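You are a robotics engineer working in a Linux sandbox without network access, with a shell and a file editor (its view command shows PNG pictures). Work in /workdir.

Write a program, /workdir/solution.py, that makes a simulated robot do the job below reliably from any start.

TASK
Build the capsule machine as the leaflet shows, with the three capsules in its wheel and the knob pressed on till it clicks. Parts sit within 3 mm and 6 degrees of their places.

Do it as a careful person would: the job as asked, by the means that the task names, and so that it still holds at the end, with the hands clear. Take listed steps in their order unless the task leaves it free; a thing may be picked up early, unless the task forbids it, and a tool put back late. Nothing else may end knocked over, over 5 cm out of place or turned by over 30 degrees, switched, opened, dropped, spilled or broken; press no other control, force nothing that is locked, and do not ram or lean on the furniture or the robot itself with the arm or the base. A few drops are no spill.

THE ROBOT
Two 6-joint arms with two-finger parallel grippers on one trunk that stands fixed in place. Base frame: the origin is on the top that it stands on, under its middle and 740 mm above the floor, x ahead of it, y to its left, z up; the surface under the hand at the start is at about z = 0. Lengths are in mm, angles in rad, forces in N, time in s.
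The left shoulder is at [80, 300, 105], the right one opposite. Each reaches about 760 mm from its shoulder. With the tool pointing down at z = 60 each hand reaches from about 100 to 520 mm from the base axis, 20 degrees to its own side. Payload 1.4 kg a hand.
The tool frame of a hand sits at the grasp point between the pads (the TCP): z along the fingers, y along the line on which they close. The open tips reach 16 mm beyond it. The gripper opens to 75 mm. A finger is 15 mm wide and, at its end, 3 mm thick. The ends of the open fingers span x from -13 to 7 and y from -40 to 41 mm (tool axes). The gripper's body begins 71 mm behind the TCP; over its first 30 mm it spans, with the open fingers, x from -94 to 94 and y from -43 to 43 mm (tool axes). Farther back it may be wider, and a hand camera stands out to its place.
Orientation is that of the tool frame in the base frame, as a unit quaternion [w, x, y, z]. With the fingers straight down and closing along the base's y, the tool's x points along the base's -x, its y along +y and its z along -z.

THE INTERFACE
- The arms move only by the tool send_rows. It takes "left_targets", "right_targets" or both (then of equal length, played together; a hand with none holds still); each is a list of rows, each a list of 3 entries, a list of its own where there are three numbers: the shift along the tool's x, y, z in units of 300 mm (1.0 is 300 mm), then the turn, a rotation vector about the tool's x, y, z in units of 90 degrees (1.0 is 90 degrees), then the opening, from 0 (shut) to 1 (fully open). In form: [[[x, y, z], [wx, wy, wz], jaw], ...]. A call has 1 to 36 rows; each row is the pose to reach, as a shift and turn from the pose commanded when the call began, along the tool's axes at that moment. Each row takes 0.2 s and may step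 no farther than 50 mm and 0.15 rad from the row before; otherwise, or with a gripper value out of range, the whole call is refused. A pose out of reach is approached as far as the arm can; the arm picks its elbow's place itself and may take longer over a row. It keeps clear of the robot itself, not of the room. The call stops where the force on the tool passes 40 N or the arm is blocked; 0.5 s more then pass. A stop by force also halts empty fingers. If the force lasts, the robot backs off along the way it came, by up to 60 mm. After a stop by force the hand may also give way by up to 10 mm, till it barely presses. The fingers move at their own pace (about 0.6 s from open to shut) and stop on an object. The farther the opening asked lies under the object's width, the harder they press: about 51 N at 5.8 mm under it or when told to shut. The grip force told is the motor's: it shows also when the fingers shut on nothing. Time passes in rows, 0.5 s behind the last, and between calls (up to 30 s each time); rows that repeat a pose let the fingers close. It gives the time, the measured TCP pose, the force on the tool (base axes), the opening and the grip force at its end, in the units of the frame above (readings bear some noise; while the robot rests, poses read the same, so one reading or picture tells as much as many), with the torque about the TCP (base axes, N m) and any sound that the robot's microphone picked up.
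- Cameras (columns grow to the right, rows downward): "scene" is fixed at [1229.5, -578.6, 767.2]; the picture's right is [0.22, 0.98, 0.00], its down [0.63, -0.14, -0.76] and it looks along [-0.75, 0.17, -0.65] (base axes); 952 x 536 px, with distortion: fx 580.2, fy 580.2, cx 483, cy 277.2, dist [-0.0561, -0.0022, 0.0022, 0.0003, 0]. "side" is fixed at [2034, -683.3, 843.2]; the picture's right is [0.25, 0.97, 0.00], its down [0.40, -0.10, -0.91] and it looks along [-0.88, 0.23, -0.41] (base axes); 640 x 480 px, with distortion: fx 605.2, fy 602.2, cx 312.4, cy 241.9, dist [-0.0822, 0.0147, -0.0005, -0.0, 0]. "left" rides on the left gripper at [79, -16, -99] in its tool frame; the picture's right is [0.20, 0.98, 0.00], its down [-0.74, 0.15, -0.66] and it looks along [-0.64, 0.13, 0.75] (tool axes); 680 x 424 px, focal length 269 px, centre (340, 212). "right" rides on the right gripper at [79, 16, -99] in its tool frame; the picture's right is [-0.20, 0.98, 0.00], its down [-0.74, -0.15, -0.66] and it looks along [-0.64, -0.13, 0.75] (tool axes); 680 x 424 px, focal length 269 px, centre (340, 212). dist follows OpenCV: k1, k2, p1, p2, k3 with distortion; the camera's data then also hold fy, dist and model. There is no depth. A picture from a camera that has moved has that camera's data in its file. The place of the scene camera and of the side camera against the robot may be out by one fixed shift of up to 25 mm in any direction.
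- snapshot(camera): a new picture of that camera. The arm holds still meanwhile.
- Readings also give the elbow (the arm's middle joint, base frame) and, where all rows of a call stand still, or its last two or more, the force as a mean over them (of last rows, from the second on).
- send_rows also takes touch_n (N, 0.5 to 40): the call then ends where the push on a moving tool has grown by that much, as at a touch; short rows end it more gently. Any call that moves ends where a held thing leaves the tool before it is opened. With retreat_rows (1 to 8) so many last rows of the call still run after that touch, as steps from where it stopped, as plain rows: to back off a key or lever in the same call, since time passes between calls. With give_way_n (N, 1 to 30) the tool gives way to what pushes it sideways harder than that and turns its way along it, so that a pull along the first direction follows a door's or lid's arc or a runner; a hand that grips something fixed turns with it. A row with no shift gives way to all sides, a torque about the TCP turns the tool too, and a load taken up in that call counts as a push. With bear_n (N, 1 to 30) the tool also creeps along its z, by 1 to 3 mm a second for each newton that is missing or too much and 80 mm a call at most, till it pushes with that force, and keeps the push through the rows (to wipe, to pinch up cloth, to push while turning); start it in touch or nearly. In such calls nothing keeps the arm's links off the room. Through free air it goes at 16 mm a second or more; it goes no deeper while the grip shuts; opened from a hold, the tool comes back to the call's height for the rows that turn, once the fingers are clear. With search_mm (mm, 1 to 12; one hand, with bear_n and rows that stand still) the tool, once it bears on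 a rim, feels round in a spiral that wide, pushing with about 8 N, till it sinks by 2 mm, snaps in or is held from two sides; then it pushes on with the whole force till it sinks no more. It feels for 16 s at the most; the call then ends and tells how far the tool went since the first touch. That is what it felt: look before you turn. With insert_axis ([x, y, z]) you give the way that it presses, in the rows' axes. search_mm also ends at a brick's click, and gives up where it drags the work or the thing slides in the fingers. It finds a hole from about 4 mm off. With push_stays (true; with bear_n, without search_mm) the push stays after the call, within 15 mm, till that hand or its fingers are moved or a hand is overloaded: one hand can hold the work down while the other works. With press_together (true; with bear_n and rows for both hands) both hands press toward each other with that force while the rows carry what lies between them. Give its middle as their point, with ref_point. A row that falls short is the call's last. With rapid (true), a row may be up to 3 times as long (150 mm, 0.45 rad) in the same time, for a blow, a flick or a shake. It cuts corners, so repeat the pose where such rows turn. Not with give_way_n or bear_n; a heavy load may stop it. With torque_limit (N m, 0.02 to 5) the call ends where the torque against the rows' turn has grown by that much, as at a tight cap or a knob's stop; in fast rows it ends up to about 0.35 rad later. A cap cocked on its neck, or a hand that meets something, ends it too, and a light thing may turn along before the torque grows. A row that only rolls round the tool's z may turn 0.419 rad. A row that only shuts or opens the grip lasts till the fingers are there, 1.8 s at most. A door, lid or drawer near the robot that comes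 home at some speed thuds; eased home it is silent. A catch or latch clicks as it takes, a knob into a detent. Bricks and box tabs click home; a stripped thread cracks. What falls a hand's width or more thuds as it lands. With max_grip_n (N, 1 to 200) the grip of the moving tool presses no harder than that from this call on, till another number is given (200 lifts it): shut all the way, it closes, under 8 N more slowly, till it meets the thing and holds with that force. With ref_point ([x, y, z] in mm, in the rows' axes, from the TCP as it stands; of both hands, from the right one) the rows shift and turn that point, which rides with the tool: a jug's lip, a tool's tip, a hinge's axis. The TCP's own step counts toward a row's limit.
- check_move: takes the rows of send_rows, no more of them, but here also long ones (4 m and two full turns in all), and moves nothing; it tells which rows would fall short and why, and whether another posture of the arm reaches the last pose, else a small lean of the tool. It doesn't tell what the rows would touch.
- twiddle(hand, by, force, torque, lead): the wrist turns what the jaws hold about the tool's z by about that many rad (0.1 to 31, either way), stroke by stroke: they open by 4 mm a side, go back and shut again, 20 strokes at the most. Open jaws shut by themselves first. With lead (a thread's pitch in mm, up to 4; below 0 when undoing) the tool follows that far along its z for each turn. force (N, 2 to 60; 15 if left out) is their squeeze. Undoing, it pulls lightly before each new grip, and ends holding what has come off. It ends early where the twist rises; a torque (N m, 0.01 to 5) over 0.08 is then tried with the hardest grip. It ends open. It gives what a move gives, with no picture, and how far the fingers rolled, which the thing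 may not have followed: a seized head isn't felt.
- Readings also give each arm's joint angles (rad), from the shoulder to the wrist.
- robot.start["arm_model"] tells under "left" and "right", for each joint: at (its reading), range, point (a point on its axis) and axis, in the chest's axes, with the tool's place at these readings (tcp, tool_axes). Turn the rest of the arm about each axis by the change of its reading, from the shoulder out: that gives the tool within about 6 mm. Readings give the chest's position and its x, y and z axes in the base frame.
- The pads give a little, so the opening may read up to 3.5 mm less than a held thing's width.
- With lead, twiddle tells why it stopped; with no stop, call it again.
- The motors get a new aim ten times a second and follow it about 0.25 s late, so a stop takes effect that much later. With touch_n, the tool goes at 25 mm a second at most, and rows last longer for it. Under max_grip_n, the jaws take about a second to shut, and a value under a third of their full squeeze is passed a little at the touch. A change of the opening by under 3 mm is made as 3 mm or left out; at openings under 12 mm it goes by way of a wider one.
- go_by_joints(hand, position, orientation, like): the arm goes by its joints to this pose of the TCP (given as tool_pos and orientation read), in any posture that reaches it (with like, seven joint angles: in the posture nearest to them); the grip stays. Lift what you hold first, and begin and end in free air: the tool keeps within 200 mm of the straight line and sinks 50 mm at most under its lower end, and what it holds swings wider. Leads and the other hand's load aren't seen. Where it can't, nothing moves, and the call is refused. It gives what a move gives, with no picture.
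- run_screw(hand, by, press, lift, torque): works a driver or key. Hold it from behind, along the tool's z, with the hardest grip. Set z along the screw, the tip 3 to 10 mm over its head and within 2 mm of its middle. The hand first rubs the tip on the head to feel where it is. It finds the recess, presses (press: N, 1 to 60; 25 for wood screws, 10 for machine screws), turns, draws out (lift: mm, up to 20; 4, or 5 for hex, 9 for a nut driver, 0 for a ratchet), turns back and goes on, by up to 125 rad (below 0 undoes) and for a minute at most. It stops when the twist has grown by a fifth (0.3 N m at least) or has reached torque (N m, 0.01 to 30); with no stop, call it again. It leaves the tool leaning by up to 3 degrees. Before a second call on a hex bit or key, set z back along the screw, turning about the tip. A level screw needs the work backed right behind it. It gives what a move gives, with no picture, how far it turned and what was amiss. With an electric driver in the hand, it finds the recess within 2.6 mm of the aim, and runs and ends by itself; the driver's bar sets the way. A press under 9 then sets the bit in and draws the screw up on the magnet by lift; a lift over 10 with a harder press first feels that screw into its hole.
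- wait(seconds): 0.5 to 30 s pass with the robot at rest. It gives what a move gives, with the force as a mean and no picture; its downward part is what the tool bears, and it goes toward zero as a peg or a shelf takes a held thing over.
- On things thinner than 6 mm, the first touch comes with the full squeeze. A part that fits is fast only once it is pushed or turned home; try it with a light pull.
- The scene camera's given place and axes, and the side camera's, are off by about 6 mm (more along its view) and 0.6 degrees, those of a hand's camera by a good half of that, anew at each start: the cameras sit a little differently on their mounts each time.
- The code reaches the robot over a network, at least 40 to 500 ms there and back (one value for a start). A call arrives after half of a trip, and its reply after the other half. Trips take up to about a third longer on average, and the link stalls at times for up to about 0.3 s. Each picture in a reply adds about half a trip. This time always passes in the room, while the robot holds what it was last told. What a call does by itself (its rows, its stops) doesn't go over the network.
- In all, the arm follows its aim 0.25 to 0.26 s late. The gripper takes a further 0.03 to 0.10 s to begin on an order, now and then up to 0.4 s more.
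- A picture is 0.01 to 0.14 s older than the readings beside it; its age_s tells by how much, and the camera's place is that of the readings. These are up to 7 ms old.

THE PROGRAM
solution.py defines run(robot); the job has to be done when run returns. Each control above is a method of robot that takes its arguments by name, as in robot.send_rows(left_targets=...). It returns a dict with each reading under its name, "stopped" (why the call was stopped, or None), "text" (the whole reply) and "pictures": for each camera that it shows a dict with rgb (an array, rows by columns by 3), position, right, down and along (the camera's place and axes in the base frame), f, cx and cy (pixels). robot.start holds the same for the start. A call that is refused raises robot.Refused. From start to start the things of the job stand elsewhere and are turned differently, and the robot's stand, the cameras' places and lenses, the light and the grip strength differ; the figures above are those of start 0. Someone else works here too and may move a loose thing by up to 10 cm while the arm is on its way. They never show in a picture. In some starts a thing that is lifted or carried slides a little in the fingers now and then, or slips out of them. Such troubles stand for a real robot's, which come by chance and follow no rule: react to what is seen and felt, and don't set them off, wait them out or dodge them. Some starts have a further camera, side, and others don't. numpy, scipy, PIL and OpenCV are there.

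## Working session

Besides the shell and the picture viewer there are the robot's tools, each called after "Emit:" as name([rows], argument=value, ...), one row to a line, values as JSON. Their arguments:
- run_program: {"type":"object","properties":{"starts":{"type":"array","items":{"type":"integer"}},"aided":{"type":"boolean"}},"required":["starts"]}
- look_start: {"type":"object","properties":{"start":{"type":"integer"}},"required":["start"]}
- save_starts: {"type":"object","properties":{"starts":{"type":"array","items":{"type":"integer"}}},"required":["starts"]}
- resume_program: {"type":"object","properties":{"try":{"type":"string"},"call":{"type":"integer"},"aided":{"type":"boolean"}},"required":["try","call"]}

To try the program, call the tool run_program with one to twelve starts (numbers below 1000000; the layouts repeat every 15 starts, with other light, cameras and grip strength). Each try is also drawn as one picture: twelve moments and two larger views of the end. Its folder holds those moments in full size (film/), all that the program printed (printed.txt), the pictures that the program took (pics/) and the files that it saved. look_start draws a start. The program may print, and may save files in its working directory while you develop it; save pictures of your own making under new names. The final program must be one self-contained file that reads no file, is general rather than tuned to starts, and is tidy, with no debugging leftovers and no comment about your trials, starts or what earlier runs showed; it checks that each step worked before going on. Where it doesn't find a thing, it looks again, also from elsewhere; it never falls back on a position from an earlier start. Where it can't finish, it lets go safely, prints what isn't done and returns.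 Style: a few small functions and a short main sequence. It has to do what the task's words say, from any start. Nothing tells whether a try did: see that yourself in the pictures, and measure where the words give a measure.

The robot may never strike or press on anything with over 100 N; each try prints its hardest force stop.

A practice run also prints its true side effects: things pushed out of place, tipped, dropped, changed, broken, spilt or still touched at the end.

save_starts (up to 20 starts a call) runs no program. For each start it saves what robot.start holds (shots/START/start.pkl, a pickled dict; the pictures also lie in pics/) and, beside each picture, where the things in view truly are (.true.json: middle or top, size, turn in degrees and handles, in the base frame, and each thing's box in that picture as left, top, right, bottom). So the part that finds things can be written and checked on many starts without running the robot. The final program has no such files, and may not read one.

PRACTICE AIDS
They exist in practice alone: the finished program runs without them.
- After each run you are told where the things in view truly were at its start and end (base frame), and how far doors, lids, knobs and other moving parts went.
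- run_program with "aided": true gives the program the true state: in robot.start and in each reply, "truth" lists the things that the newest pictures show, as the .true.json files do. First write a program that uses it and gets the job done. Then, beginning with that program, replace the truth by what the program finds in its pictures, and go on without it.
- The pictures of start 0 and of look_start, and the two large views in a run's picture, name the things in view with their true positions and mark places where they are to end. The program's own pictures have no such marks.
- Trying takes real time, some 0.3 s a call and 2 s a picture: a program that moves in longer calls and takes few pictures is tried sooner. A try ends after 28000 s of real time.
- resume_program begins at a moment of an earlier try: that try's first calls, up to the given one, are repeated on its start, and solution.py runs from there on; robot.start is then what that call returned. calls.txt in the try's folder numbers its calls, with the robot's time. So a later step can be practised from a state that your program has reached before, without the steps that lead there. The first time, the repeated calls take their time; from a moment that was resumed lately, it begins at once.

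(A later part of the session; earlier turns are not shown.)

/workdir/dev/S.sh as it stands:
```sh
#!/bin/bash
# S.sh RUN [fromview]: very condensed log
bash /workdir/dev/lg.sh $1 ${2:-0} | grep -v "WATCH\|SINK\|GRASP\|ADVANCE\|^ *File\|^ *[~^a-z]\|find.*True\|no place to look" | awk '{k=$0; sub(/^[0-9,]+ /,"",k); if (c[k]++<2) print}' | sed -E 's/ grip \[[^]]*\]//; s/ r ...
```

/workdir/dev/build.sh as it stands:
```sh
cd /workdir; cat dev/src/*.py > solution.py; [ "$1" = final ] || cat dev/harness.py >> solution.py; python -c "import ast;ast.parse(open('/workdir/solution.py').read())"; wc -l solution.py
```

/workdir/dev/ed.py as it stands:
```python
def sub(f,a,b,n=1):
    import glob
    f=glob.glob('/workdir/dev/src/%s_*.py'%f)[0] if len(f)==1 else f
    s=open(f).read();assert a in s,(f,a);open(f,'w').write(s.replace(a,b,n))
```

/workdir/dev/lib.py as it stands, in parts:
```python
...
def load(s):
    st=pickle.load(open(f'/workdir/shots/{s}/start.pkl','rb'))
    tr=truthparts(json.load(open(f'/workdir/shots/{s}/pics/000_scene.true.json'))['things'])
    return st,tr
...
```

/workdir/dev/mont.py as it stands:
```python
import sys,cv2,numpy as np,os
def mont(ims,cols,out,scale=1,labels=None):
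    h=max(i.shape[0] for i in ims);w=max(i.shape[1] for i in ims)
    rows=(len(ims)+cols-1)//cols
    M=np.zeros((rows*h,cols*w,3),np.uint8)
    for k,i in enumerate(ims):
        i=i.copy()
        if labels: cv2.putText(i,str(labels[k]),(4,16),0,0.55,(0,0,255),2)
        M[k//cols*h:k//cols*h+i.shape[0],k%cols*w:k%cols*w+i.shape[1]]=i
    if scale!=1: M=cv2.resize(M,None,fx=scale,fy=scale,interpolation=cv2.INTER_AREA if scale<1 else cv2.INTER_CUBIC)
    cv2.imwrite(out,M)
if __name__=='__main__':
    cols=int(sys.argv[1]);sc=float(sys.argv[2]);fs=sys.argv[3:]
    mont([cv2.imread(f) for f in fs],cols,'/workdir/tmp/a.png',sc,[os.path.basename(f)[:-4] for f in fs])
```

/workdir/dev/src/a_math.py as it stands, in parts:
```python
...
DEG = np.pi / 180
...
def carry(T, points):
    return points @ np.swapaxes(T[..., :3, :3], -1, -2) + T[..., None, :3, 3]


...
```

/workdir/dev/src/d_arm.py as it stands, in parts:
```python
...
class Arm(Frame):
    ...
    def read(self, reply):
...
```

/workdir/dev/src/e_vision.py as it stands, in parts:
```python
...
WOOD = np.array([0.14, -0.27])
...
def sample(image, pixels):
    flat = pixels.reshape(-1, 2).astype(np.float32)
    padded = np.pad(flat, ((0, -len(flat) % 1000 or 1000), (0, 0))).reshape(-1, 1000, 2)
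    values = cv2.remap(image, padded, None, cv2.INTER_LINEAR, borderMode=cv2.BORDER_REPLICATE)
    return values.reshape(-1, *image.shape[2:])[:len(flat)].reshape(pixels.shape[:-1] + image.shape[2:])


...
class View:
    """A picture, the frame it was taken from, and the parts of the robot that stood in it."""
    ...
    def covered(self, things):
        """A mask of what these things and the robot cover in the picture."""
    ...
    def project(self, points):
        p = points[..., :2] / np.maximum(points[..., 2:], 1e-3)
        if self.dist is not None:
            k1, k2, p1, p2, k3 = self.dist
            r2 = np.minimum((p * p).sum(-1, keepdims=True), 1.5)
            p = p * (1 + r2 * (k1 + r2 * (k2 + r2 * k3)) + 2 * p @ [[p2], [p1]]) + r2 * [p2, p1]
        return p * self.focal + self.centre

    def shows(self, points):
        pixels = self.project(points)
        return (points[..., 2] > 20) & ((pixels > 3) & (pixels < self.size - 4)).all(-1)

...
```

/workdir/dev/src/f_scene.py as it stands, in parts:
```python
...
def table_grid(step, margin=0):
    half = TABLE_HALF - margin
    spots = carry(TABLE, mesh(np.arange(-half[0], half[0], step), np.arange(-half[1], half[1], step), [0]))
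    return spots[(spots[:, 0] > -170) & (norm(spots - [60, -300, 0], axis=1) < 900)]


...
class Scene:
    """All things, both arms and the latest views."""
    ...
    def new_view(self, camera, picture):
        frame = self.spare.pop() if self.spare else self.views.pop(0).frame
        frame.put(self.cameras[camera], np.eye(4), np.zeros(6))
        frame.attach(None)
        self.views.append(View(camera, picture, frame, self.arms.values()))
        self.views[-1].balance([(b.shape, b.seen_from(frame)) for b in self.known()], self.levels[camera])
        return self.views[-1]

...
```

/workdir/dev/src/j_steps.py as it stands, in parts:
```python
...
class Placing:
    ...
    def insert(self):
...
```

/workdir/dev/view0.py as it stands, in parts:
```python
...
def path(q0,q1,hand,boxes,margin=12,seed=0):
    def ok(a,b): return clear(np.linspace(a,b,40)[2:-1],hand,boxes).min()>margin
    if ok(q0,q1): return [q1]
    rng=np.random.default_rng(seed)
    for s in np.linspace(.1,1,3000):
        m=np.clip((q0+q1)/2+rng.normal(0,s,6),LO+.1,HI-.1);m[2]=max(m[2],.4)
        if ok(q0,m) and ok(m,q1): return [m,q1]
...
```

```bash
cd /workdir && cat dev/src/i_motion.py; sed -n 1,125p dev/src/g_plan.py
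```

```text
# ---------------------------------------------------------------- moving and looking

def between(A, B):
    """Poses along the straight line from A to B."""
    step = twist(inv(A) @ B)
    count = 2 + int(norm(step[:3]) / 3 + norm(step[3:]) / 0.03)
    return A @ untwist(np.outer(np.linspace(0, 1, count), step))


def reachable(path, margin):
    """The first stretch of a path, as far as the joints keep within their ranges."""
    return path[np.cumprod(slack(path) > margin) > 0]


def paced(commands, step):
    """Rows along a path of joint angles, at most `step` mm apart and slower at both ends."""
    moves = norm(np.diff(chain(commands)[:, 6, :3, 3], axis=0), axis=1)
    effort = np.r_[0, np.cumsum(np.maximum(moves / step, np.abs(np.diff(commands, axis=0)).sum(1) / 0.13) + 1e-9)]
    count = int(effort[-1]) + 1
    speeds = np.r_[0.5, np.ones(count), 0.6, 0.3, 0.1] if count > 5 else np.ones(count)
    marks = np.cumsum(speeds) / speeds.sum() * effort[-1]
    return np.stack([np.interp(marks, effort, column) for column in commands.T], 1)


class Rig:
    """Drives the soft arms to where they truly should be, and takes the pictures."""

    def __init__(self, robot):
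        self.robot, self.scene, self.clicks = robot, Scene(robot.start), 0
        for arm in self.scene.arms.values():
            self.anchor(arm)

    def call(self, tool, **arguments):
        try:
            reply = getattr(self.robot, tool)(**arguments)
        except self.robot.Refused as refusal:
            raise Trouble(f'{tool} was refused: {refusal}') from refusal
        for arm in self.scene.arms.values():
            arm.read(reply)
        self.clicks += len(re.findall('heard:.*(?:snap|click)', reply['text']))
        return reply

    def anchor(self, arm):
        """Command the pose that the arm is in, so that rows have a known origin."""
        q, s = arm.q + arm.sag, arm.side
        T = arm.home @ chain(q)[6]
        arm.command, arm.way = q, np.zeros(6)
        with contextlib.suppress(Trouble):
            self.call('go_by_joints', hand=arm.hand, position=T[:3, 3].tolist(),
                      orientation=np.roll(Rotation.from_matrix(T[:3, :3]).as_quat(), 1).tolist(),
                      like=[float(a) for a in (s * q[0], q[1], 0, q[2], q[3], s * q[4] + np.pi / 2, s * q[5])])

    def play(self, arm, commands, step=30, **options):
        """Run through commanded joint angles."""
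        commands = paced(np.vstack([arm.command, commands]), step)
        for part in np.array_split(commands, 1 + len(commands) // 25):
            moves = twist(inv(chain(arm.command)[6]) @ chain(part)[:, 6]) / np.repeat([300, np.pi / 2], 3)
            rows = [[move[:3].tolist(), move[3:].tolist(), arm.jaw / 75] for move in moves]
            reply = self.call('send_rows', **{arm.hand + '_targets': rows}, **options)
            arm.command = part[-1]
            if arm.held and ('left the tool' in reply['text'] or arm.opening < 0.4 * PINCHES[arm.held.kind].width):
                arm.held.lose()
                arm.held = None
                self.anchor(arm)
                raise Trouble(f'the {arm.hand} hand has lost its load')
            if reply['stopped'] or 'out of reach' in reply['text']:
                self.anchor(arm)
            if reply['stopped']:
                raise Trouble(f'the {arm.hand} arm was stopped: {reply["stopped"]}')

    def follow(self, arm, path, step=30, free=True, push=0):
        """Bring the joints along a path, through free air or in touch with something."""
        if slack(path).min() < -0.02:
            raise Trouble(f'out of reach for the {arm.hand} arm')
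        start = arm.q
        self.play(arm, arm.commands(path, push), step)
        short = norm(twist(inv(arm.tool.world) @ arm.links(path[-1])[6]) / spread(22, 7))
        if free and (short > 1 or short > 0.15 and norm(arm.force) > 16):
            self.anchor(arm)
            raise Trouble(f'the {arm.hand} arm is held up')
        if free:
            arm.learn(start, path[-1])

    def lift_clear(self, arm):
        """Bring the hand and its load out from between other things, straight up if the arm can."""
        skip = [self.scene.other(arm)]
        heights = np.arange(0, 140, 5)
        column = reachable(arm.solve(up(heights) @ arm.tool.world), min(0.03, slack(arm.q) - 0.005))
        if len(column):
            gap = clearance(self.scene, arm, column, skip=skip, load=arm.held)
            if gap[0] < 4 and gap.max() > gap[0] + 2:
                self.rise(arm, heights[(gap > min(12, gap.max() - 1)).argmax()] + 5)
        if (0 if arm.held else -15) < clearance(self.scene, arm, arm.q, skip=skip, load=arm.held) < 8:
            self.follow(arm, way_out(self.scene, arm), 10, free=False)

    def travel(self, arm, q, insist=True):
        """Go to a posture by a clear way; the other arm makes room if it must."""
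        arm.claims = []
        if np.abs(q - arm.q).max() > 0.02:
            self.lift_clear(arm)
            try:
                path = route(self.scene, arm, q)
            except Trouble:
                if not insist:
                    raise
                self.park(self.scene.other(arm))
                path = route(self.scene, arm, q)
            self.follow(arm, path, 36)

    def approach(self, arm, T, height):
        """Go to a pose in the clear above T, at least this high if possible, and keep the space down to T free."""
        scene, other = self.scene, self.scene.other(arm)
        column = reachable(arm.solve(up(np.arange(0, height + 80, 4)) @ T), 0.01)
        if len(column) < 2:
            raise Trouble(f'out of reach for the {arm.hand} arm')
        gap = clearance(scene, arm, column, skip=[other], load=arm.held)
        clear = (gap > min(13, gap.max() - 2)) & (np.arange(len(column)) >= min(height / 4, len(column) - 1))
        ends = column[[0, clear.argmax() if clear.any() else -1]]
        other.claims = []
        if (clearance(scene, arm, ends, load=arm.held) < np.minimum(
                clearance(scene, arm, ends, skip=[other], load=arm.held), 12)).any():
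            self.park(other)
        self.travel(arm, ends[1])
        arm.claims = list(ends)

    def glide(self, arm, T, step=12, free=True):
        self.follow(arm, arm.solve(between(arm.tool.world, T)), step, free)

    def settle(self, arm, T, tolerance=0.6):
        for _ in range(5):
            off = twist(inv(arm.tool.world) @ T)
            if norm(off * [1, 1, 1, 50, 50, 50]) < tolerance:
                break
            self.glide(arm, T)

    def rise(self, arm, height):
        """Go straight up, as far as the arm can."""
        path = reachable(arm.solve(between(arm.tool.world, up(height) @ arm.tool.world)), min(0.03, slack(arm.q) - 0.005))
        if len(path) > 1:
            self.follow(arm, path, 10, free=False)

    def jaws(self, arm, opening, **options):
        """Work the fingers while the joints are at ease."""
        if arm.way.any():
            arm.way, arm.extra = np.zeros((2, 6))
            self.play(arm, arm.q + arm.sag)
        arm.jaw = opening
        self.play(arm, arm.command, **options)

    def look(self, camera, skip=()):
        """A new view, pinned down by the things in it."""
        scene = self.scene
        view = scene.new_view(camera, self.robot.snapshot(camera=camera)['pictures'][camera])
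        if camera in scene.arms and not scene.arms[camera].held:
            scene.fit_fingers(view, scene.arms[camera])
        scene.settle_view(view, skip)
        return view

    def sees(self, camera, *bodies):
        """Fit things in a new view; tell whether the last of them shows."""
        view = self.look(camera, bodies)
        return [self.scene.fit(view, body) for body in bodies][-1]

    def aim(self, arm, target, distance, rise, heading=None):
        """Bring an arm's camera to bear on a point; give its name, or the fixed camera's if it cannot be done."""
        self.lift_clear(arm)
        try:
            path = route(self.scene, arm, viewpoint(self.scene, arm, target, distance, rise * DEG, heading))
        except Trouble:
            return 'scene'
        arm.claims = []
        self.follow(arm, path, 36)
        return arm.hand

    def park(self, arm):
        self.travel(arm, PARK[arm.hand], insist=False)


# ---------------------------------------------------------------- keeping clear

FAR = 40
PARK = dict(right=np.array([-0.8, -0.3, 1.0, 1.2, 0, 0]), left=np.array([0.2, -0.3, 1.3, 1.2, 0, 0]))


def gaps(points, radii, things, far=FAR):
    """The gap between each ball and the nearest of the things, up to `far`."""
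    gap, radii = np.full(len(points), far, np.float32), np.broadcast_to(radii, len(points))
    for shape, T in things:
        corners = carry(T, shape.bounds.corners)
        near = np.arange(len(points))
        for k in (2, 0, 1):
            off = np.abs(points[near, k] - corners[:, k].mean()) - radii[near]
            near = near[off < np.ptp(corners[:, k]) / 2 + far]
        local = carry(inv(T).astype(np.float32), points[near])
        gap[near] = np.minimum(gap[near], np.min([b.distance(local) for b in shape.blocks], 0) - radii[near])
    return gap


def clearance(scene, arm, q, opening=None, skip=(), load=None, floor=0, far=FAR):
    """The least gap between the arm at these readings, with its load, and all else; a skipped arm counts as parked."""
    links = arm.links(q.reshape(-1, 6))
    centres, radii = arm.outline(links, opening, load)
    radii = radii + np.select([np.arange(len(radii)) < n for n in (LINKS, LINKS + len(PALM_BALLS))], [8, 3])
    upper = carry(inv(links[:, 1]), centres[:, LINKS:]) - 132 * Z
    upper[..., 2] = np.maximum(np.abs(upper[..., 2]) - 132, 0)
    least = np.minimum((norm(upper, axis=2) - radii[LINKS:]).min(1) - 40,
                       (centres[:, LINKS:, 2] - radii[LINKS:]).min(1) - floor)
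    centres, radii = centres[:, 4:], radii[4:]
    points, sizes = centres.reshape(-1, 3).astype(np.float32), np.tile(radii, len(links)).astype(np.float32)
    feet = [(SHAPES['foot'], a.foot.local) for a in scene.arms.values()]
    gap = gaps(points, sizes, scene.obstacles(arm.held, *skip) + feet, far)
    gap = np.minimum(gap, (points - TABLE[:3, 3]) @ TABLE[:3, 1] - WALL - sizes)
    other = scene.other(arm)
    for posture in [PARK[other.hand]] if other in skip else [other.q, *other.claims]:
        others, reach = other.outline(other.links(posture))
        near = np.nonzero(((points > others.min(0) - 130) & (points < others.max(0) + 130)).all(1))[0]
        gap[near] = np.minimum(gap[near], (cdist(points[near], others[::2]) - reach[::2]).min(1) - sizes[near] - 15)
    return np.minimum(np.minimum(least, gap.reshape(len(links), -1).min(1)).reshape(q.shape[:-1]), arm.trunk_gap(q) + 2)


def way_out(scene, arm):
    """A short straight way, as steep as can be, on which the hand gets clear without coming nearer to anything."""
    ways, lengths = unit(RANDOM.normal(0, 1, (150, 3)) + Z), np.arange(0, 90, 6)
    q = arm.solve(pose(ways[:, None] * lengths[:, None]) @ arm.tool.world)
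    gap = clearance(scene, arm, q, skip=[scene.other(arm)], load=arm.held)
    free = np.cumprod((slack(q) > min(0.03, slack(arm.q) - 0.005)) & (gap > min(gap[0, 0] - 1, 3)), axis=1) > 0
    worth = np.minimum(gap, 20) + 60 * np.minimum(slack(q), 0.1) + 4 * ways[:, 2:] - 0.03 * lengths
    k, end = np.unravel_index(np.where(free, worth, -np.inf).argmax(), worth.shape)
    return q[k, :end + 1]


def curve(start, bends, goal, count):
    """Points along cubic curves, one for each pair of control points."""
    t = np.linspace(0, 1, count)[:, None]
    return ((1 - t) ** 3 * start + 3 * t * (1 - t) ** 2 * bends[..., :1, :]
            + 3 * t ** 2 * (1 - t) * bends[..., 1:, :] + t ** 3 * goal)


def route(scene, arm, goal):
    """Joint angles along a way to the goal that stays clear of everything."""
    def gap(q):
        return clearance(scene, arm, q, load=arm.held, floor=scene.unseen_height(), far=32 + doubt)

    def shortfall(path):
        tips = chain(path)[..., 6, :3, 3]
        away = norm(tips - np.moveaxis(tips[:, [0, -1], None], 1, 0), axis=3)
        wanted = np.minimum((ends + away * np.where(ends < 0, 0.8, 0.4)).min(0), 30 + doubt)
        needed = np.minimum(ends - 2 + away * np.where(ends < 0, 0.4, 0.15), 10 + np.minimum(0.15 * away, doubt)).min(0)
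        gaps_along = gap(path)
        beyond = np.maximum(np.minimum(0.05, slack(path[:, [0, -1]]).min()) - slack(path), 0) * 300
        return np.maximum(wanted - gaps_along, 0) + beyond, np.maximum(needed - gaps_along, 0) + beyond

    def cost(bends):
        path = curve(arm.q, bends, goal, 26)
        tight, hit = shortfall(path)
        length = norm(np.diff(path, axis=1) * [1.5, 1.5, 1.2, 0.7, 0.6, 0.4], axis=2).sum(1)
        heights = chain(path)[..., 6, 2, 3]
        lofty = np.maximum(heights - np.linspace(heights[:, 0], heights[:, -1], 26, axis=1), 0).mean(1)
        return (tight.max(1) + 2 * tight.mean(1) + 5 * hit.max(1) + 4 * (length - norm(goal - arm.q))
                + lofty / (8 if arm.held else 30))

    doubt = scene.doubt(arm)
    ends = gap(np.array([arm.q, goal]))[:, None, None]
    straight = np.linspace(arm.q, goal, 4)[None, 1:3]
    for wide in (0.3, 0.6, 1):
        raised = straight - RANDOM.exponential(wide, (16, 2, 6)) * [0, 0.7, 0.5, 0.3, 0, 0]
        bends = straight if cost(straight)[0] < 4 else np.vstack([straight, raised])
        path = curve(arm.q, evolve(cost, bends, wide, int(6 + 14 * wide), 20, enough=9), goal, 80)
        if shortfall(path[None])[1].max() < 1:
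            return path
    raise Trouble(f'no clear way for the {arm.hand} arm')


def viewpoint(scene, arm, target, distance, rise, heading=None):
    """Joint angles at which the arm's camera sees the target from about this distance and elevation."""
    yaw, tip, roll, far, nod = RANDOM.uniform(-1, 1, (5, 6000))
    eyes = (about(Z, yaw * np.pi, target) @ about(Y, np.pi / 2 + rise + 0.6 * tip) @ about(Z, roll * np.pi)
            @ up(-distance * 1.8 ** far) @ about(X, 0.15 * nod - 0.3))
    q = arm.solve(eyes @ inv(arm.eye.local))
    cost = np.abs(far) + 0.7 * np.abs(tip) + 0.1 * norm(q - arm.q, axis=1) + 0.3 * np.abs(q[:, 4])
    if heading is not None:
        cost += 1 - np.cos(yaw * np.pi - heading)
    best = np.argsort(cost + 100 * (slack(q) < 0.1))[:min(300, (slack(q) >= 0.1).sum())]
    if len(best):
        doubt = scene.doubt(arm)
        gap = clearance(scene, arm, q[best], load=arm.held, floor=scene.unseen_height(), far=FAR + doubt) - doubt
        centres, radii = scene.other(arm).outline()
        sight = np.linspace(eyes[best, :3, 3], target, 12)[:-3].reshape(-1, 3)
        hidden = (cdist(sight, centres) < radii + 15).any(1).reshape(-1, len(best)).any(0)
        k = (cost[best] + hidden + (FAR - gap) / 25 + 100 * (gap < 20)).argmin()
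        if gap[k] >= 20:
            return q[best[k]]
    raise Trouble(f'no place to look from for the {arm.hand} arm')


# ---------------------------------------------------------------- grips

ALL_ROUND = np.arange(24) * 15 * DEG
Pinch = namedtuple('Pinch', 'xs zs pad yaws width opening force weight', defaults=[200, 0.3])
PINCHES = dict(
    cup=Pinch([0], [21], 8, QUARTERS[1::2], 54, 73, 25),
```

```bash
cd /workdir && cat dev/tfirst.py; cat dev/lib.py | head -50; ls shots | tr '\n' ' '; ls runs | tail -12
```

```text
exec(open('/workdir/dev/lib.py').read())
def one(s):
    st,tr=load(s);sc=Scene(st);v=sc.new_view('scene',st['pictures']['scene'])
    B=[sc.all(k)[0] for k in ('housing','deck','wheel','lid','leaflet')]
    for b in 3*B:
        if not b.found: sc.find(b,[v])
    bad=[b.kind for b in B if not b.found]
    for b in B[:3]:
        e=twist(inv([T for n,T in tr if n==b.kind][0])@b.world)
        if b.found and (norm(e[:2])>70 or b.kind!='wheel' and abs(e[5])>.2): bad.append('%s!%.0f/%.0f'%(b.kind,norm(e[:2]),e[5]/DEG))
    return '%s:%s'%(s,','.join(bad)) if bad else ''
import multiprocessing as mp
with mp.get_context('fork').Pool(2) as p: print(*filter(None,p.map(one,sys.argv[1:] or sorted(os.listdir('shots'),key=int),1)))
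import glob,os,pickle,json,sys,time
os.environ.setdefault('OPENBLAS_NUM_THREADS','1')
for _f in sorted(glob.glob('/workdir/dev/src/*.py')): exec(compile(open(_f).read(),_f,'exec'))
sys.path.insert(0,'/workdir/dev')
from mont import mont
np.set_printoptions(precision=2,suppress=True,linewidth=170)
NAME={'machine housing':'housing','capsule ramp':'ramp','catch cup':'cup','deck plate':'deck','dosing wheel':'wheel','prize capsule':'capsule','grooved post':'post','window pane':'pane'}
def truthparts(tr):
    P=[]
    for t in tr:
        n=NAME.get(t['name'],t['name']);T=about(Z,t['yaw']*DEG,[*t['centre'][:2],t['foot_top_z'][0]])
        if n=='housing': T=T@pose((0,30,0))
        P.append([n,T])
    return P
def overlay(rgb,view,scene,sc=2,only=None):
    im=cv2.resize((255*(rgb[...,::-1]/255.)**.8).astype(np.uint8),None,fx=sc,fy=sc,interpolation=cv2.INTER_CUBIC)
    for i,b in enumerate(scene):
        if only is not None and i not in only: continue
        try: p,_,_=view.outline([b],scene[:i]+scene[i+1:],1500)
        except ValueError: continue
        for x,y in (view.project(p)+.5)*sc-.5: cv2.circle(im,(int(round(x)),int(round(y))),1 if sc>=2 else 0,(255,0,255) if b[0].colour not in('purple','red') else (0,255,0),-1)
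    return im
def load(s):
    st=pickle.load(open(f'/workdir/shots/{s}/start.pkl','rb'))
    tr=truthparts(json.load(open(f'/workdir/shots/{s}/pics/000_scene.true.json'))['things'])
    return st,tr
def errs(sc,tr):
    B=[b for b in sc.known() if b.kind in('housing','deck','wheel')]
    A=np.array([b.world[:2,3] for b in B]);Tt=np.array([[T for n,T in tr if n==b.kind][0][:2,3] for b in B])
    a,b=A-A.mean(0),Tt-Tt.mean(0);ang=np.arctan2((a[:,0]*b[:,1]-a[:,1]*b[:,0]).sum(),(a*b).sum())
    G=pose([*Tt.mean(0),0])@about(Z,ang)@pose([*-A.mean(0),0]);o={}
    for b in sc.known():
        c=[twist(inv(T)@G@b.world) for n,T in tr if n==b.kind]
        if c:
            e=min(c,key=lambda e:norm(e[:2]));p=PERIOD.get(b.kind,360)
            o[b]=(norm(e[:2]),(e[5]/DEG+p/2)%p-p/2 if p else 0)
    return o,G
def truescene(s):
    st,tr=load(s);sc=Scene(st);v=sc.new_view('scene',st['pictures']['scene'])
    used=[]
    for n,T in tr:
        b=[b for b in sc.all(n) if not b.known][0];b.rest(T,.3,.3)
    for k in('deck','wheel','housing','ramp','cup')*2: sc.fit(v,sc.all(k)[0])
    return st,tr,sc,v
def fullscene(s):
    st,tr=load(s);sc=Scene(st);v=sc.new_view('scene',st['pictures']['scene'])
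    for n,T in tr:
        if n!='pane': b=[b for b in sc.all(n) if not b.known][0];b.rest(T,.3,.3)
    P=[T for n,T in tr if n=='pane'];R=P[0].copy();R[:3,3]=np.mean([T[:3,3] for T in P],0)*[1,1,0];sc.rack.rest(R,.3,.3)
    for k in('deck','wheel','housing','ramp','cup')*2: sc.fit(v,sc.all(k)[0])
0 1 10 100 101 102 103 104 106 107 109 11 110 111 112 113 114 115 116 117 118 119 12 120 121 122 123 123456 124 125 126 127 128 129 13 130 131 132 133 134 136 137 14 15 16 17 19 2 20 21 22 23 24 25 26 27 28 29 33 4 48 5 5003 6 62 7 70 77777 8 9 025_start42
025_start43
025_start44
026_start62
026_start63
026_start65
026_start66
026_start68
026_start69
026_start70
026_start71
027_start66
```

```bash
cd /workdir && cat > tmp/t70.py <<'E'
exec(open('/workdir/dev/lib.py').read())
ims=[]
for s in sys.argv[1:]:
    st,tr=load(s);sc=Scene(st);v=sc.new_view('scene',st['pictures']['scene'])
    rgb=st['pictures']['scene']['rgb'];print(s,sc.levels['scene'],(rgb>=254).mean((0,1)))
    t=v.tone;b=t[...,2]*120;g=b/np.exp((t[...,0]+t[...,1])/3)
    bal=np.clip(np.dstack([g*np.exp(t[...,1]),g,g*np.exp(t[...,0])]),0,255).astype(np.uint8)
    ims.append(np.hstack([rgb[...,::-1],bal]))
cv2.imwrite('tmp/a.png',cv2.resize(np.vstack(ims),None,fx=.75,fy=.75,interpolation=cv2.INTER_AREA))
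E
python tmp/t70.py 70 62
```

```text
70 [array([  0.4 ,  -0.47, 162.2 ], dtype=float32)] [0.44 0.   0.  ]
62 [array([  0.17,  -0.28, 132.41], dtype=float32)] [0. 0. 0.]
```

View /workdir/tmp/a.png

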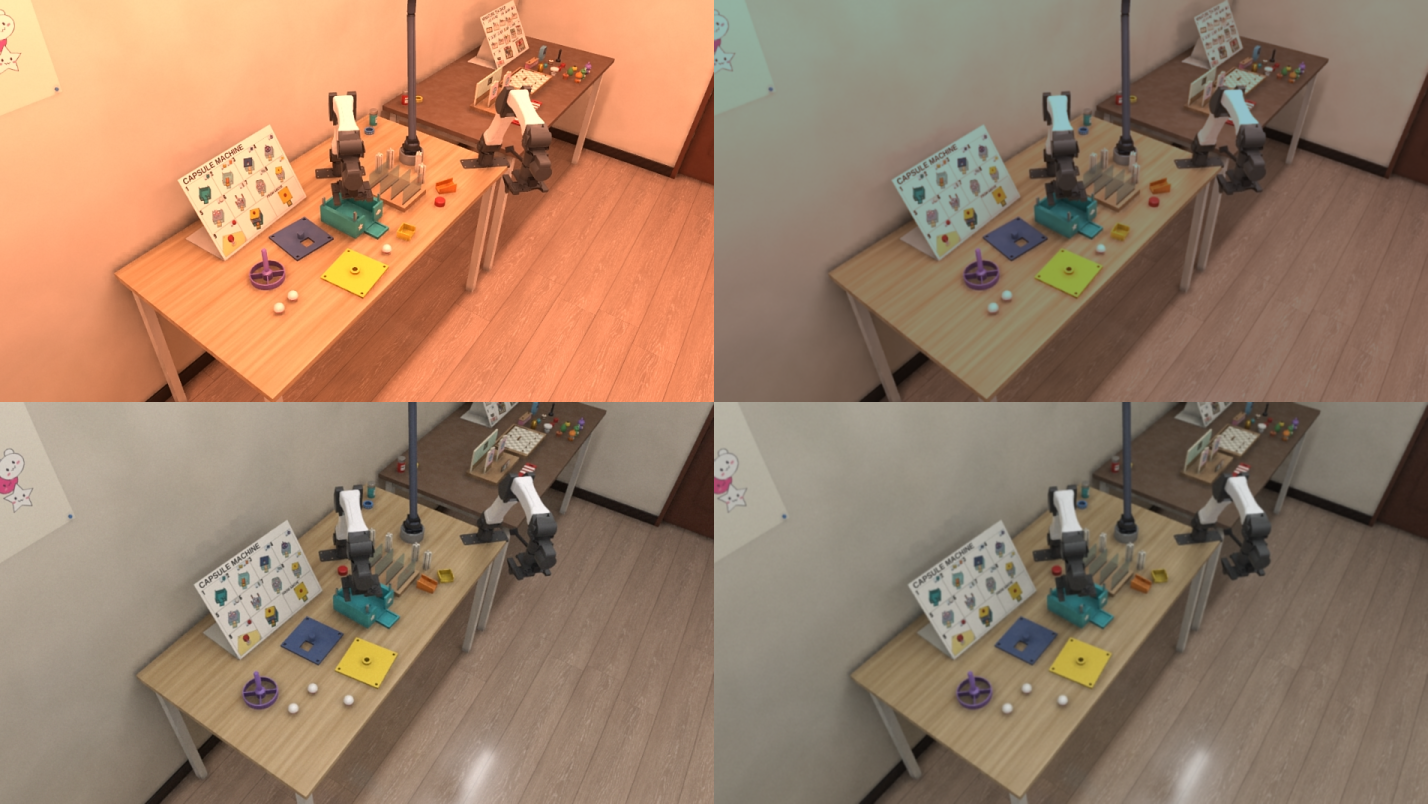

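```bash
cd /workdir && cat > tmp/t71.py <<'E'
exec(open('/workdir/dev/lib.py').read())
o=[]
for s in sorted(os.listdir('shots'),key=int):
    st,tr=load(s)
    c={k:(p['rgb']>=250).mean((0,1)).round(2) for k,p in st['pictures'].items() if k!='side'}
    if max(v.max() for v in c.values())>.05: print(s,c)
st,tr=load(70);sc=Scene(st);v=View('scene',st['pictures']['scene'],sc.cameras['scene'],sc.arms.values())
top = carry(inv(v.frame.world), table_grid(12));px=v.project(top[v.shows(top)])
w=sample(v.tone,px);r=sample(st['pictures']['scene']['rgb'],px)[:,0]
k=np.abs(w[:,1]+.47)<.1
for lo,hi in((0,200),(200,230),(230,245),(245,252),(252,256)):
    m=k&(r>=lo)&(r<hi);print(lo,m.sum(),np.median(w[m],0))
E
python tmp/t71.py
```

```text
70 {'scene': array([0.5, 0. , 0. ]), 'right': array([0.03, 0.  , 0.  ]), 'left': array([0.01, 0.  , 0.  ])}
0 363 [  0.5   -0.41 108.59]
200 326 [  0.53  -0.48 127.79]
230 259 [  0.52  -0.49 138.76]
245 215 [  0.51  -0.49 146.67]
252 2707 [  0.42  -0.48 161.52]
```

```bash
cd /workdir && cat dev/ed.py && python - <<'E'
import sys;sys.path.insert(0,'dev')
from ed import sub
sub('e',"""        mix = np.array([[1 / 3,""","""        self.overexposed = rgb[..., 0] > 249
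        mix = np.array([[1 / 3,""")
sub('e',"[sample(self.covered(things), pixels) == 0]","[sample(self.covered(things) | self.overexposed, pixels) == 0]")
sub('e',"""        self.tone[..., 2] /= levels[-1][2] if len(wood) > 500 else level[2]
""","""        self.tone[..., 2] /= levels[-1][2] if len(wood) > 500 else level[2]
        red, blue, _ = self.tone[self.overexposed].T
        self.tone[self.overexposed, 0] = np.maximum(red, np.clip(-blue / 2, 0, WOOD[0]))
""")
E
python dev/tfirst.py 70 0 5 16 130; python dev/tpost.py '021*' '025*' '026*' 2>&1 | tail -30 | cut -c1-200
```

```text
def sub(f,a,b,n=1):
    import glob
    f=glob.glob('/workdir/dev/src/%s_*.py'%f)[0] if len(f)==1 else f
    s=open(f).read();assert a in s,(f,a);open(f,'w').write(s.replace(a,b,n))
70:housing,deck,wheel,leaflet
25/43 OK17[24(36):r79l75l53] OK20[21(24):l77l75l70] OK22[185(17):l-l-r- 26(17):r80l70l69] OK19[189(17):l-l-r- 32(14):r78l76s-] NO[184(18):l-l-r-] 13s
25/44 OK1[1(39):l71l71l76] OK1[1(30):l75l74l75] OK1[3(9):l76s-s-] OK2[22(7):l69s71s58] OK2[37(7):s-s-l- 21(5):l80s56s72] 11s
26/62 OK2[4(21):s67s67s66] OK5[3(18):s61s-s- 177(18):s-s-s- 253(20):r-s-s- 170(19):s-s-s- 5(18):s59s57s57] NO[2(18):s62s-s-] 11s
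26/63 OK2[2(44):l72r77l73] OK1[1(26):l78r74l81] OK2[1(25):r80l81r82] OK2[194(12):l-l-s- 1(9):l80s74r83] NO[191(11):l-l-s-] 13s
26/65 OK2[2(42):r77l71l76] OK2[2(46):r76l69l80] OK2[5(21):r66l72s71] OK2[1(21):r62l74s69] NO[223(4):l-l-s-] 10s
26/66 OK2[1(38):r72l78l72] OK2[3(26):r80l76l80] OK1[3(25):l70r83l81] OK1[9(19):r83l83s76] NO[162(6):l-l-l-] 11s
26/68 OK1[1(46):r76l72l74] OK1[3(41):r66l78r79] OK1[2(27):l78l69l-] OK1[4(9):l78s72l84] NO[156(8):r-r-l-] 11s
26/69 OK1[1(48):r79l75l82] OK2[3(41):l77r81l76] OK3[4(40):r80l73l80] OK3[3(25):l75l80s74] NO[228(10):r-r-s-] 10s
multiprocessing.pool.RemoteTraceback: 
"""
Traceback (most recent call last):
  File "/workdir/dev/tpost.py", line 8, in one
    sc=rebuilt(run,n);s=int(run.split('start')[1])%15;tr=load(LAYOUTS[s])[1];G=errs(sc,tr)[1]
                                                                               ~~~~^^^^^^^
  File "<string>", line 30, in errs
IndexError: too many indices for array: array is 1-dimensional, but 2 were indexed
"""

The above exception was the direct cause of the following exception:

Traceback (most recent call last):
  File "/workdir/dev/tpost.py", line 29, in <module>
    for o in p.imap(one,runs): print(o)
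             ~~~~~~^^^^^^^^^^
IndexError: too many indices for array: array is 1-dimensional, but 2 were indexed
```

```bash
cd /workdir && python tmp/t70.py 70 && cat > tmp/t72.py <<'E'
exec(open('/workdir/dev/lib.py').read())
for s in (70,62,10):
  st,tr=load(s);sc=Scene(st);v=sc.new_view('scene',st['pictures']['scene'])
  for t in json.load(open(f'shots/{s}/pics/000_scene.true.json'))['things']:
    if t['name'] in('deck plate','dosing wheel','machine housing'):
        l,tp,r,b=map(int,t['box'] if 'box' in t else t['box_px']);x=v.tone[tp:b,l:r].reshape(-1,3);rgb=st['pictures']['scene']['rgb'][tp:b,l:r].reshape(-1,3)
        k=(x[:,1]>-.08)&(np.hypot(x[:,0],x[:,1])>.15);m=np.median(x[k],0);print(s,t['name'],k.sum(),m,round(np.arctan2(m[1],m[0])/DEG),np.median(rgb[k],0))
E
python tmp/t72.py
```

```text
70 [] [0.44 0.   0.  ]
70 machine housing 145 [0.24 0.05 0.75] 12 [118.  91.  96.]
70 deck plate 2303 [0.24 0.07 0.78] 16 [122.  95. 103.]
70 dosing wheel 1223 [0.66 0.15 0.72] 12 [142.  68.  81.]
62 machine housing 3019 [-0.68  0.01  0.59] 179 [ 48. 100.  98.]
62 deck plate 2552 [-0.16  0.28  0.65] 119 [ 71.  82. 110.]
62 dosing wheel 1525 [0.22 0.26 0.67] 51 [96. 74. 92.]
10 machine housing 4439 [-0.67  0.01  0.61] 180 [ 55. 113. 119.]
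10 deck plate 4834 [-0.16  0.27  0.66] 120 [ 77.  94. 130.]
10 dosing wheel 2130 [0.22 0.28 0.69] 52 [104.  84. 111.]
```

```bash
cd /workdir && python - <<'E'
import sys;sys.path.insert(0,'dev')
from ed import sub
sub('e',"[sample(self.covered(things) | self.overexposed, pixels) == 0]","[sample(self.covered(things), pixels) == 0]")
sub('e',"""        self.overexposed = rgb[..., 0] > 249
""","""        self.overexposed = rgb[..., 0] > 251
        self.tone[self.overexposed, 0] += 0.1
""")
E
python tmp/t72.py | head -3; python dev/tfirst.py 70 0 5 16 130; python tmp/t70.py 70
```

```text
70 machine housing 3575 [-0.72  0.    0.58] 180 [ 79. 111.  87.]
70 deck plate 2431 [-0.14  0.27  0.66] 117 [122.  95. 102.]
70 dosing wheel 1579 [0.27 0.31 0.64] 49 [152.  76.  78.]
70:deck
70 [array([  0.52,  -0.48, 158.94], dtype=float32)] [0.44 0.   0.  ]
```

View /workdir/tmp/a.png

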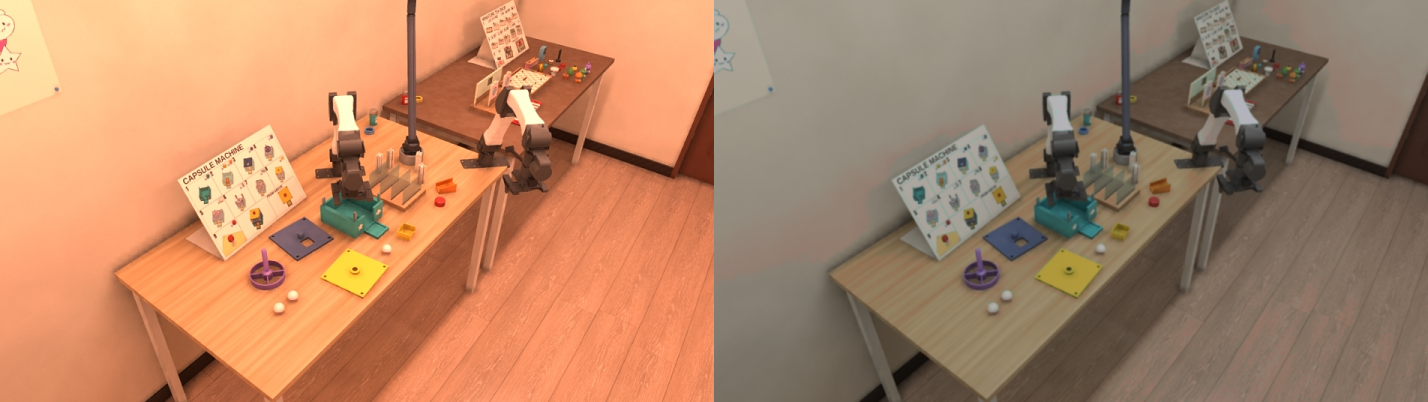

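```bash
cd /workdir && bash dev/build.sh && python -c "import ast;ast.parse(open('solution.py').read())" && wc -l solution.py; df -h /workdir | tail -1; cat dev/T.sh dev/G.sh
```

```text
2100 solution.py
2100 solution.py
/dev/vda        252G   12G   71G  14% /
#!/bin/bash
# T.sh RUN [from] [n]: only the unusual
bash /workdir/dev/S.sh $1 ${2:-0} | grep -v "REL \|PLAN [a-z0-9]* R m[345][0-9].* H \|RAKEPLAN.* m[0-9]\|R arm was stopped\|Traceback\|END" | sed -E 's/stopped in row/row/; s/\(right hand\)//; s/; the commanded.*//; s/^<run_path>.//' | head -${3:-14}
#!/bin/bash
# G.sh RUN v0 v1 [exclude pattern]: compact log between views; good fits are hidden
awk -v a=$2 -v b=$3 '{v=substr($0,2,3)+0} v>=a && v<=b' /workdir/runs/$1/log.txt | grep -v "fingers\|True q0.[6-9]${4:+\|$4}" | sed -E 's/ t *[0-9]+ cpu *[0-9]+//; s/  +/ /g; s/\[ /[/g; s/(miss \[[^]]*\]) \[[^]]*\]/\1/; s/\.([] ])/\1/g; s/-?0\.0( |$)/0\1/g; s/ open.*//; s/^\[([0-9]+) c *([0-9]+)\]/\1,\2/; s/ fit v[0-9]+//' | cut -c1-120
```

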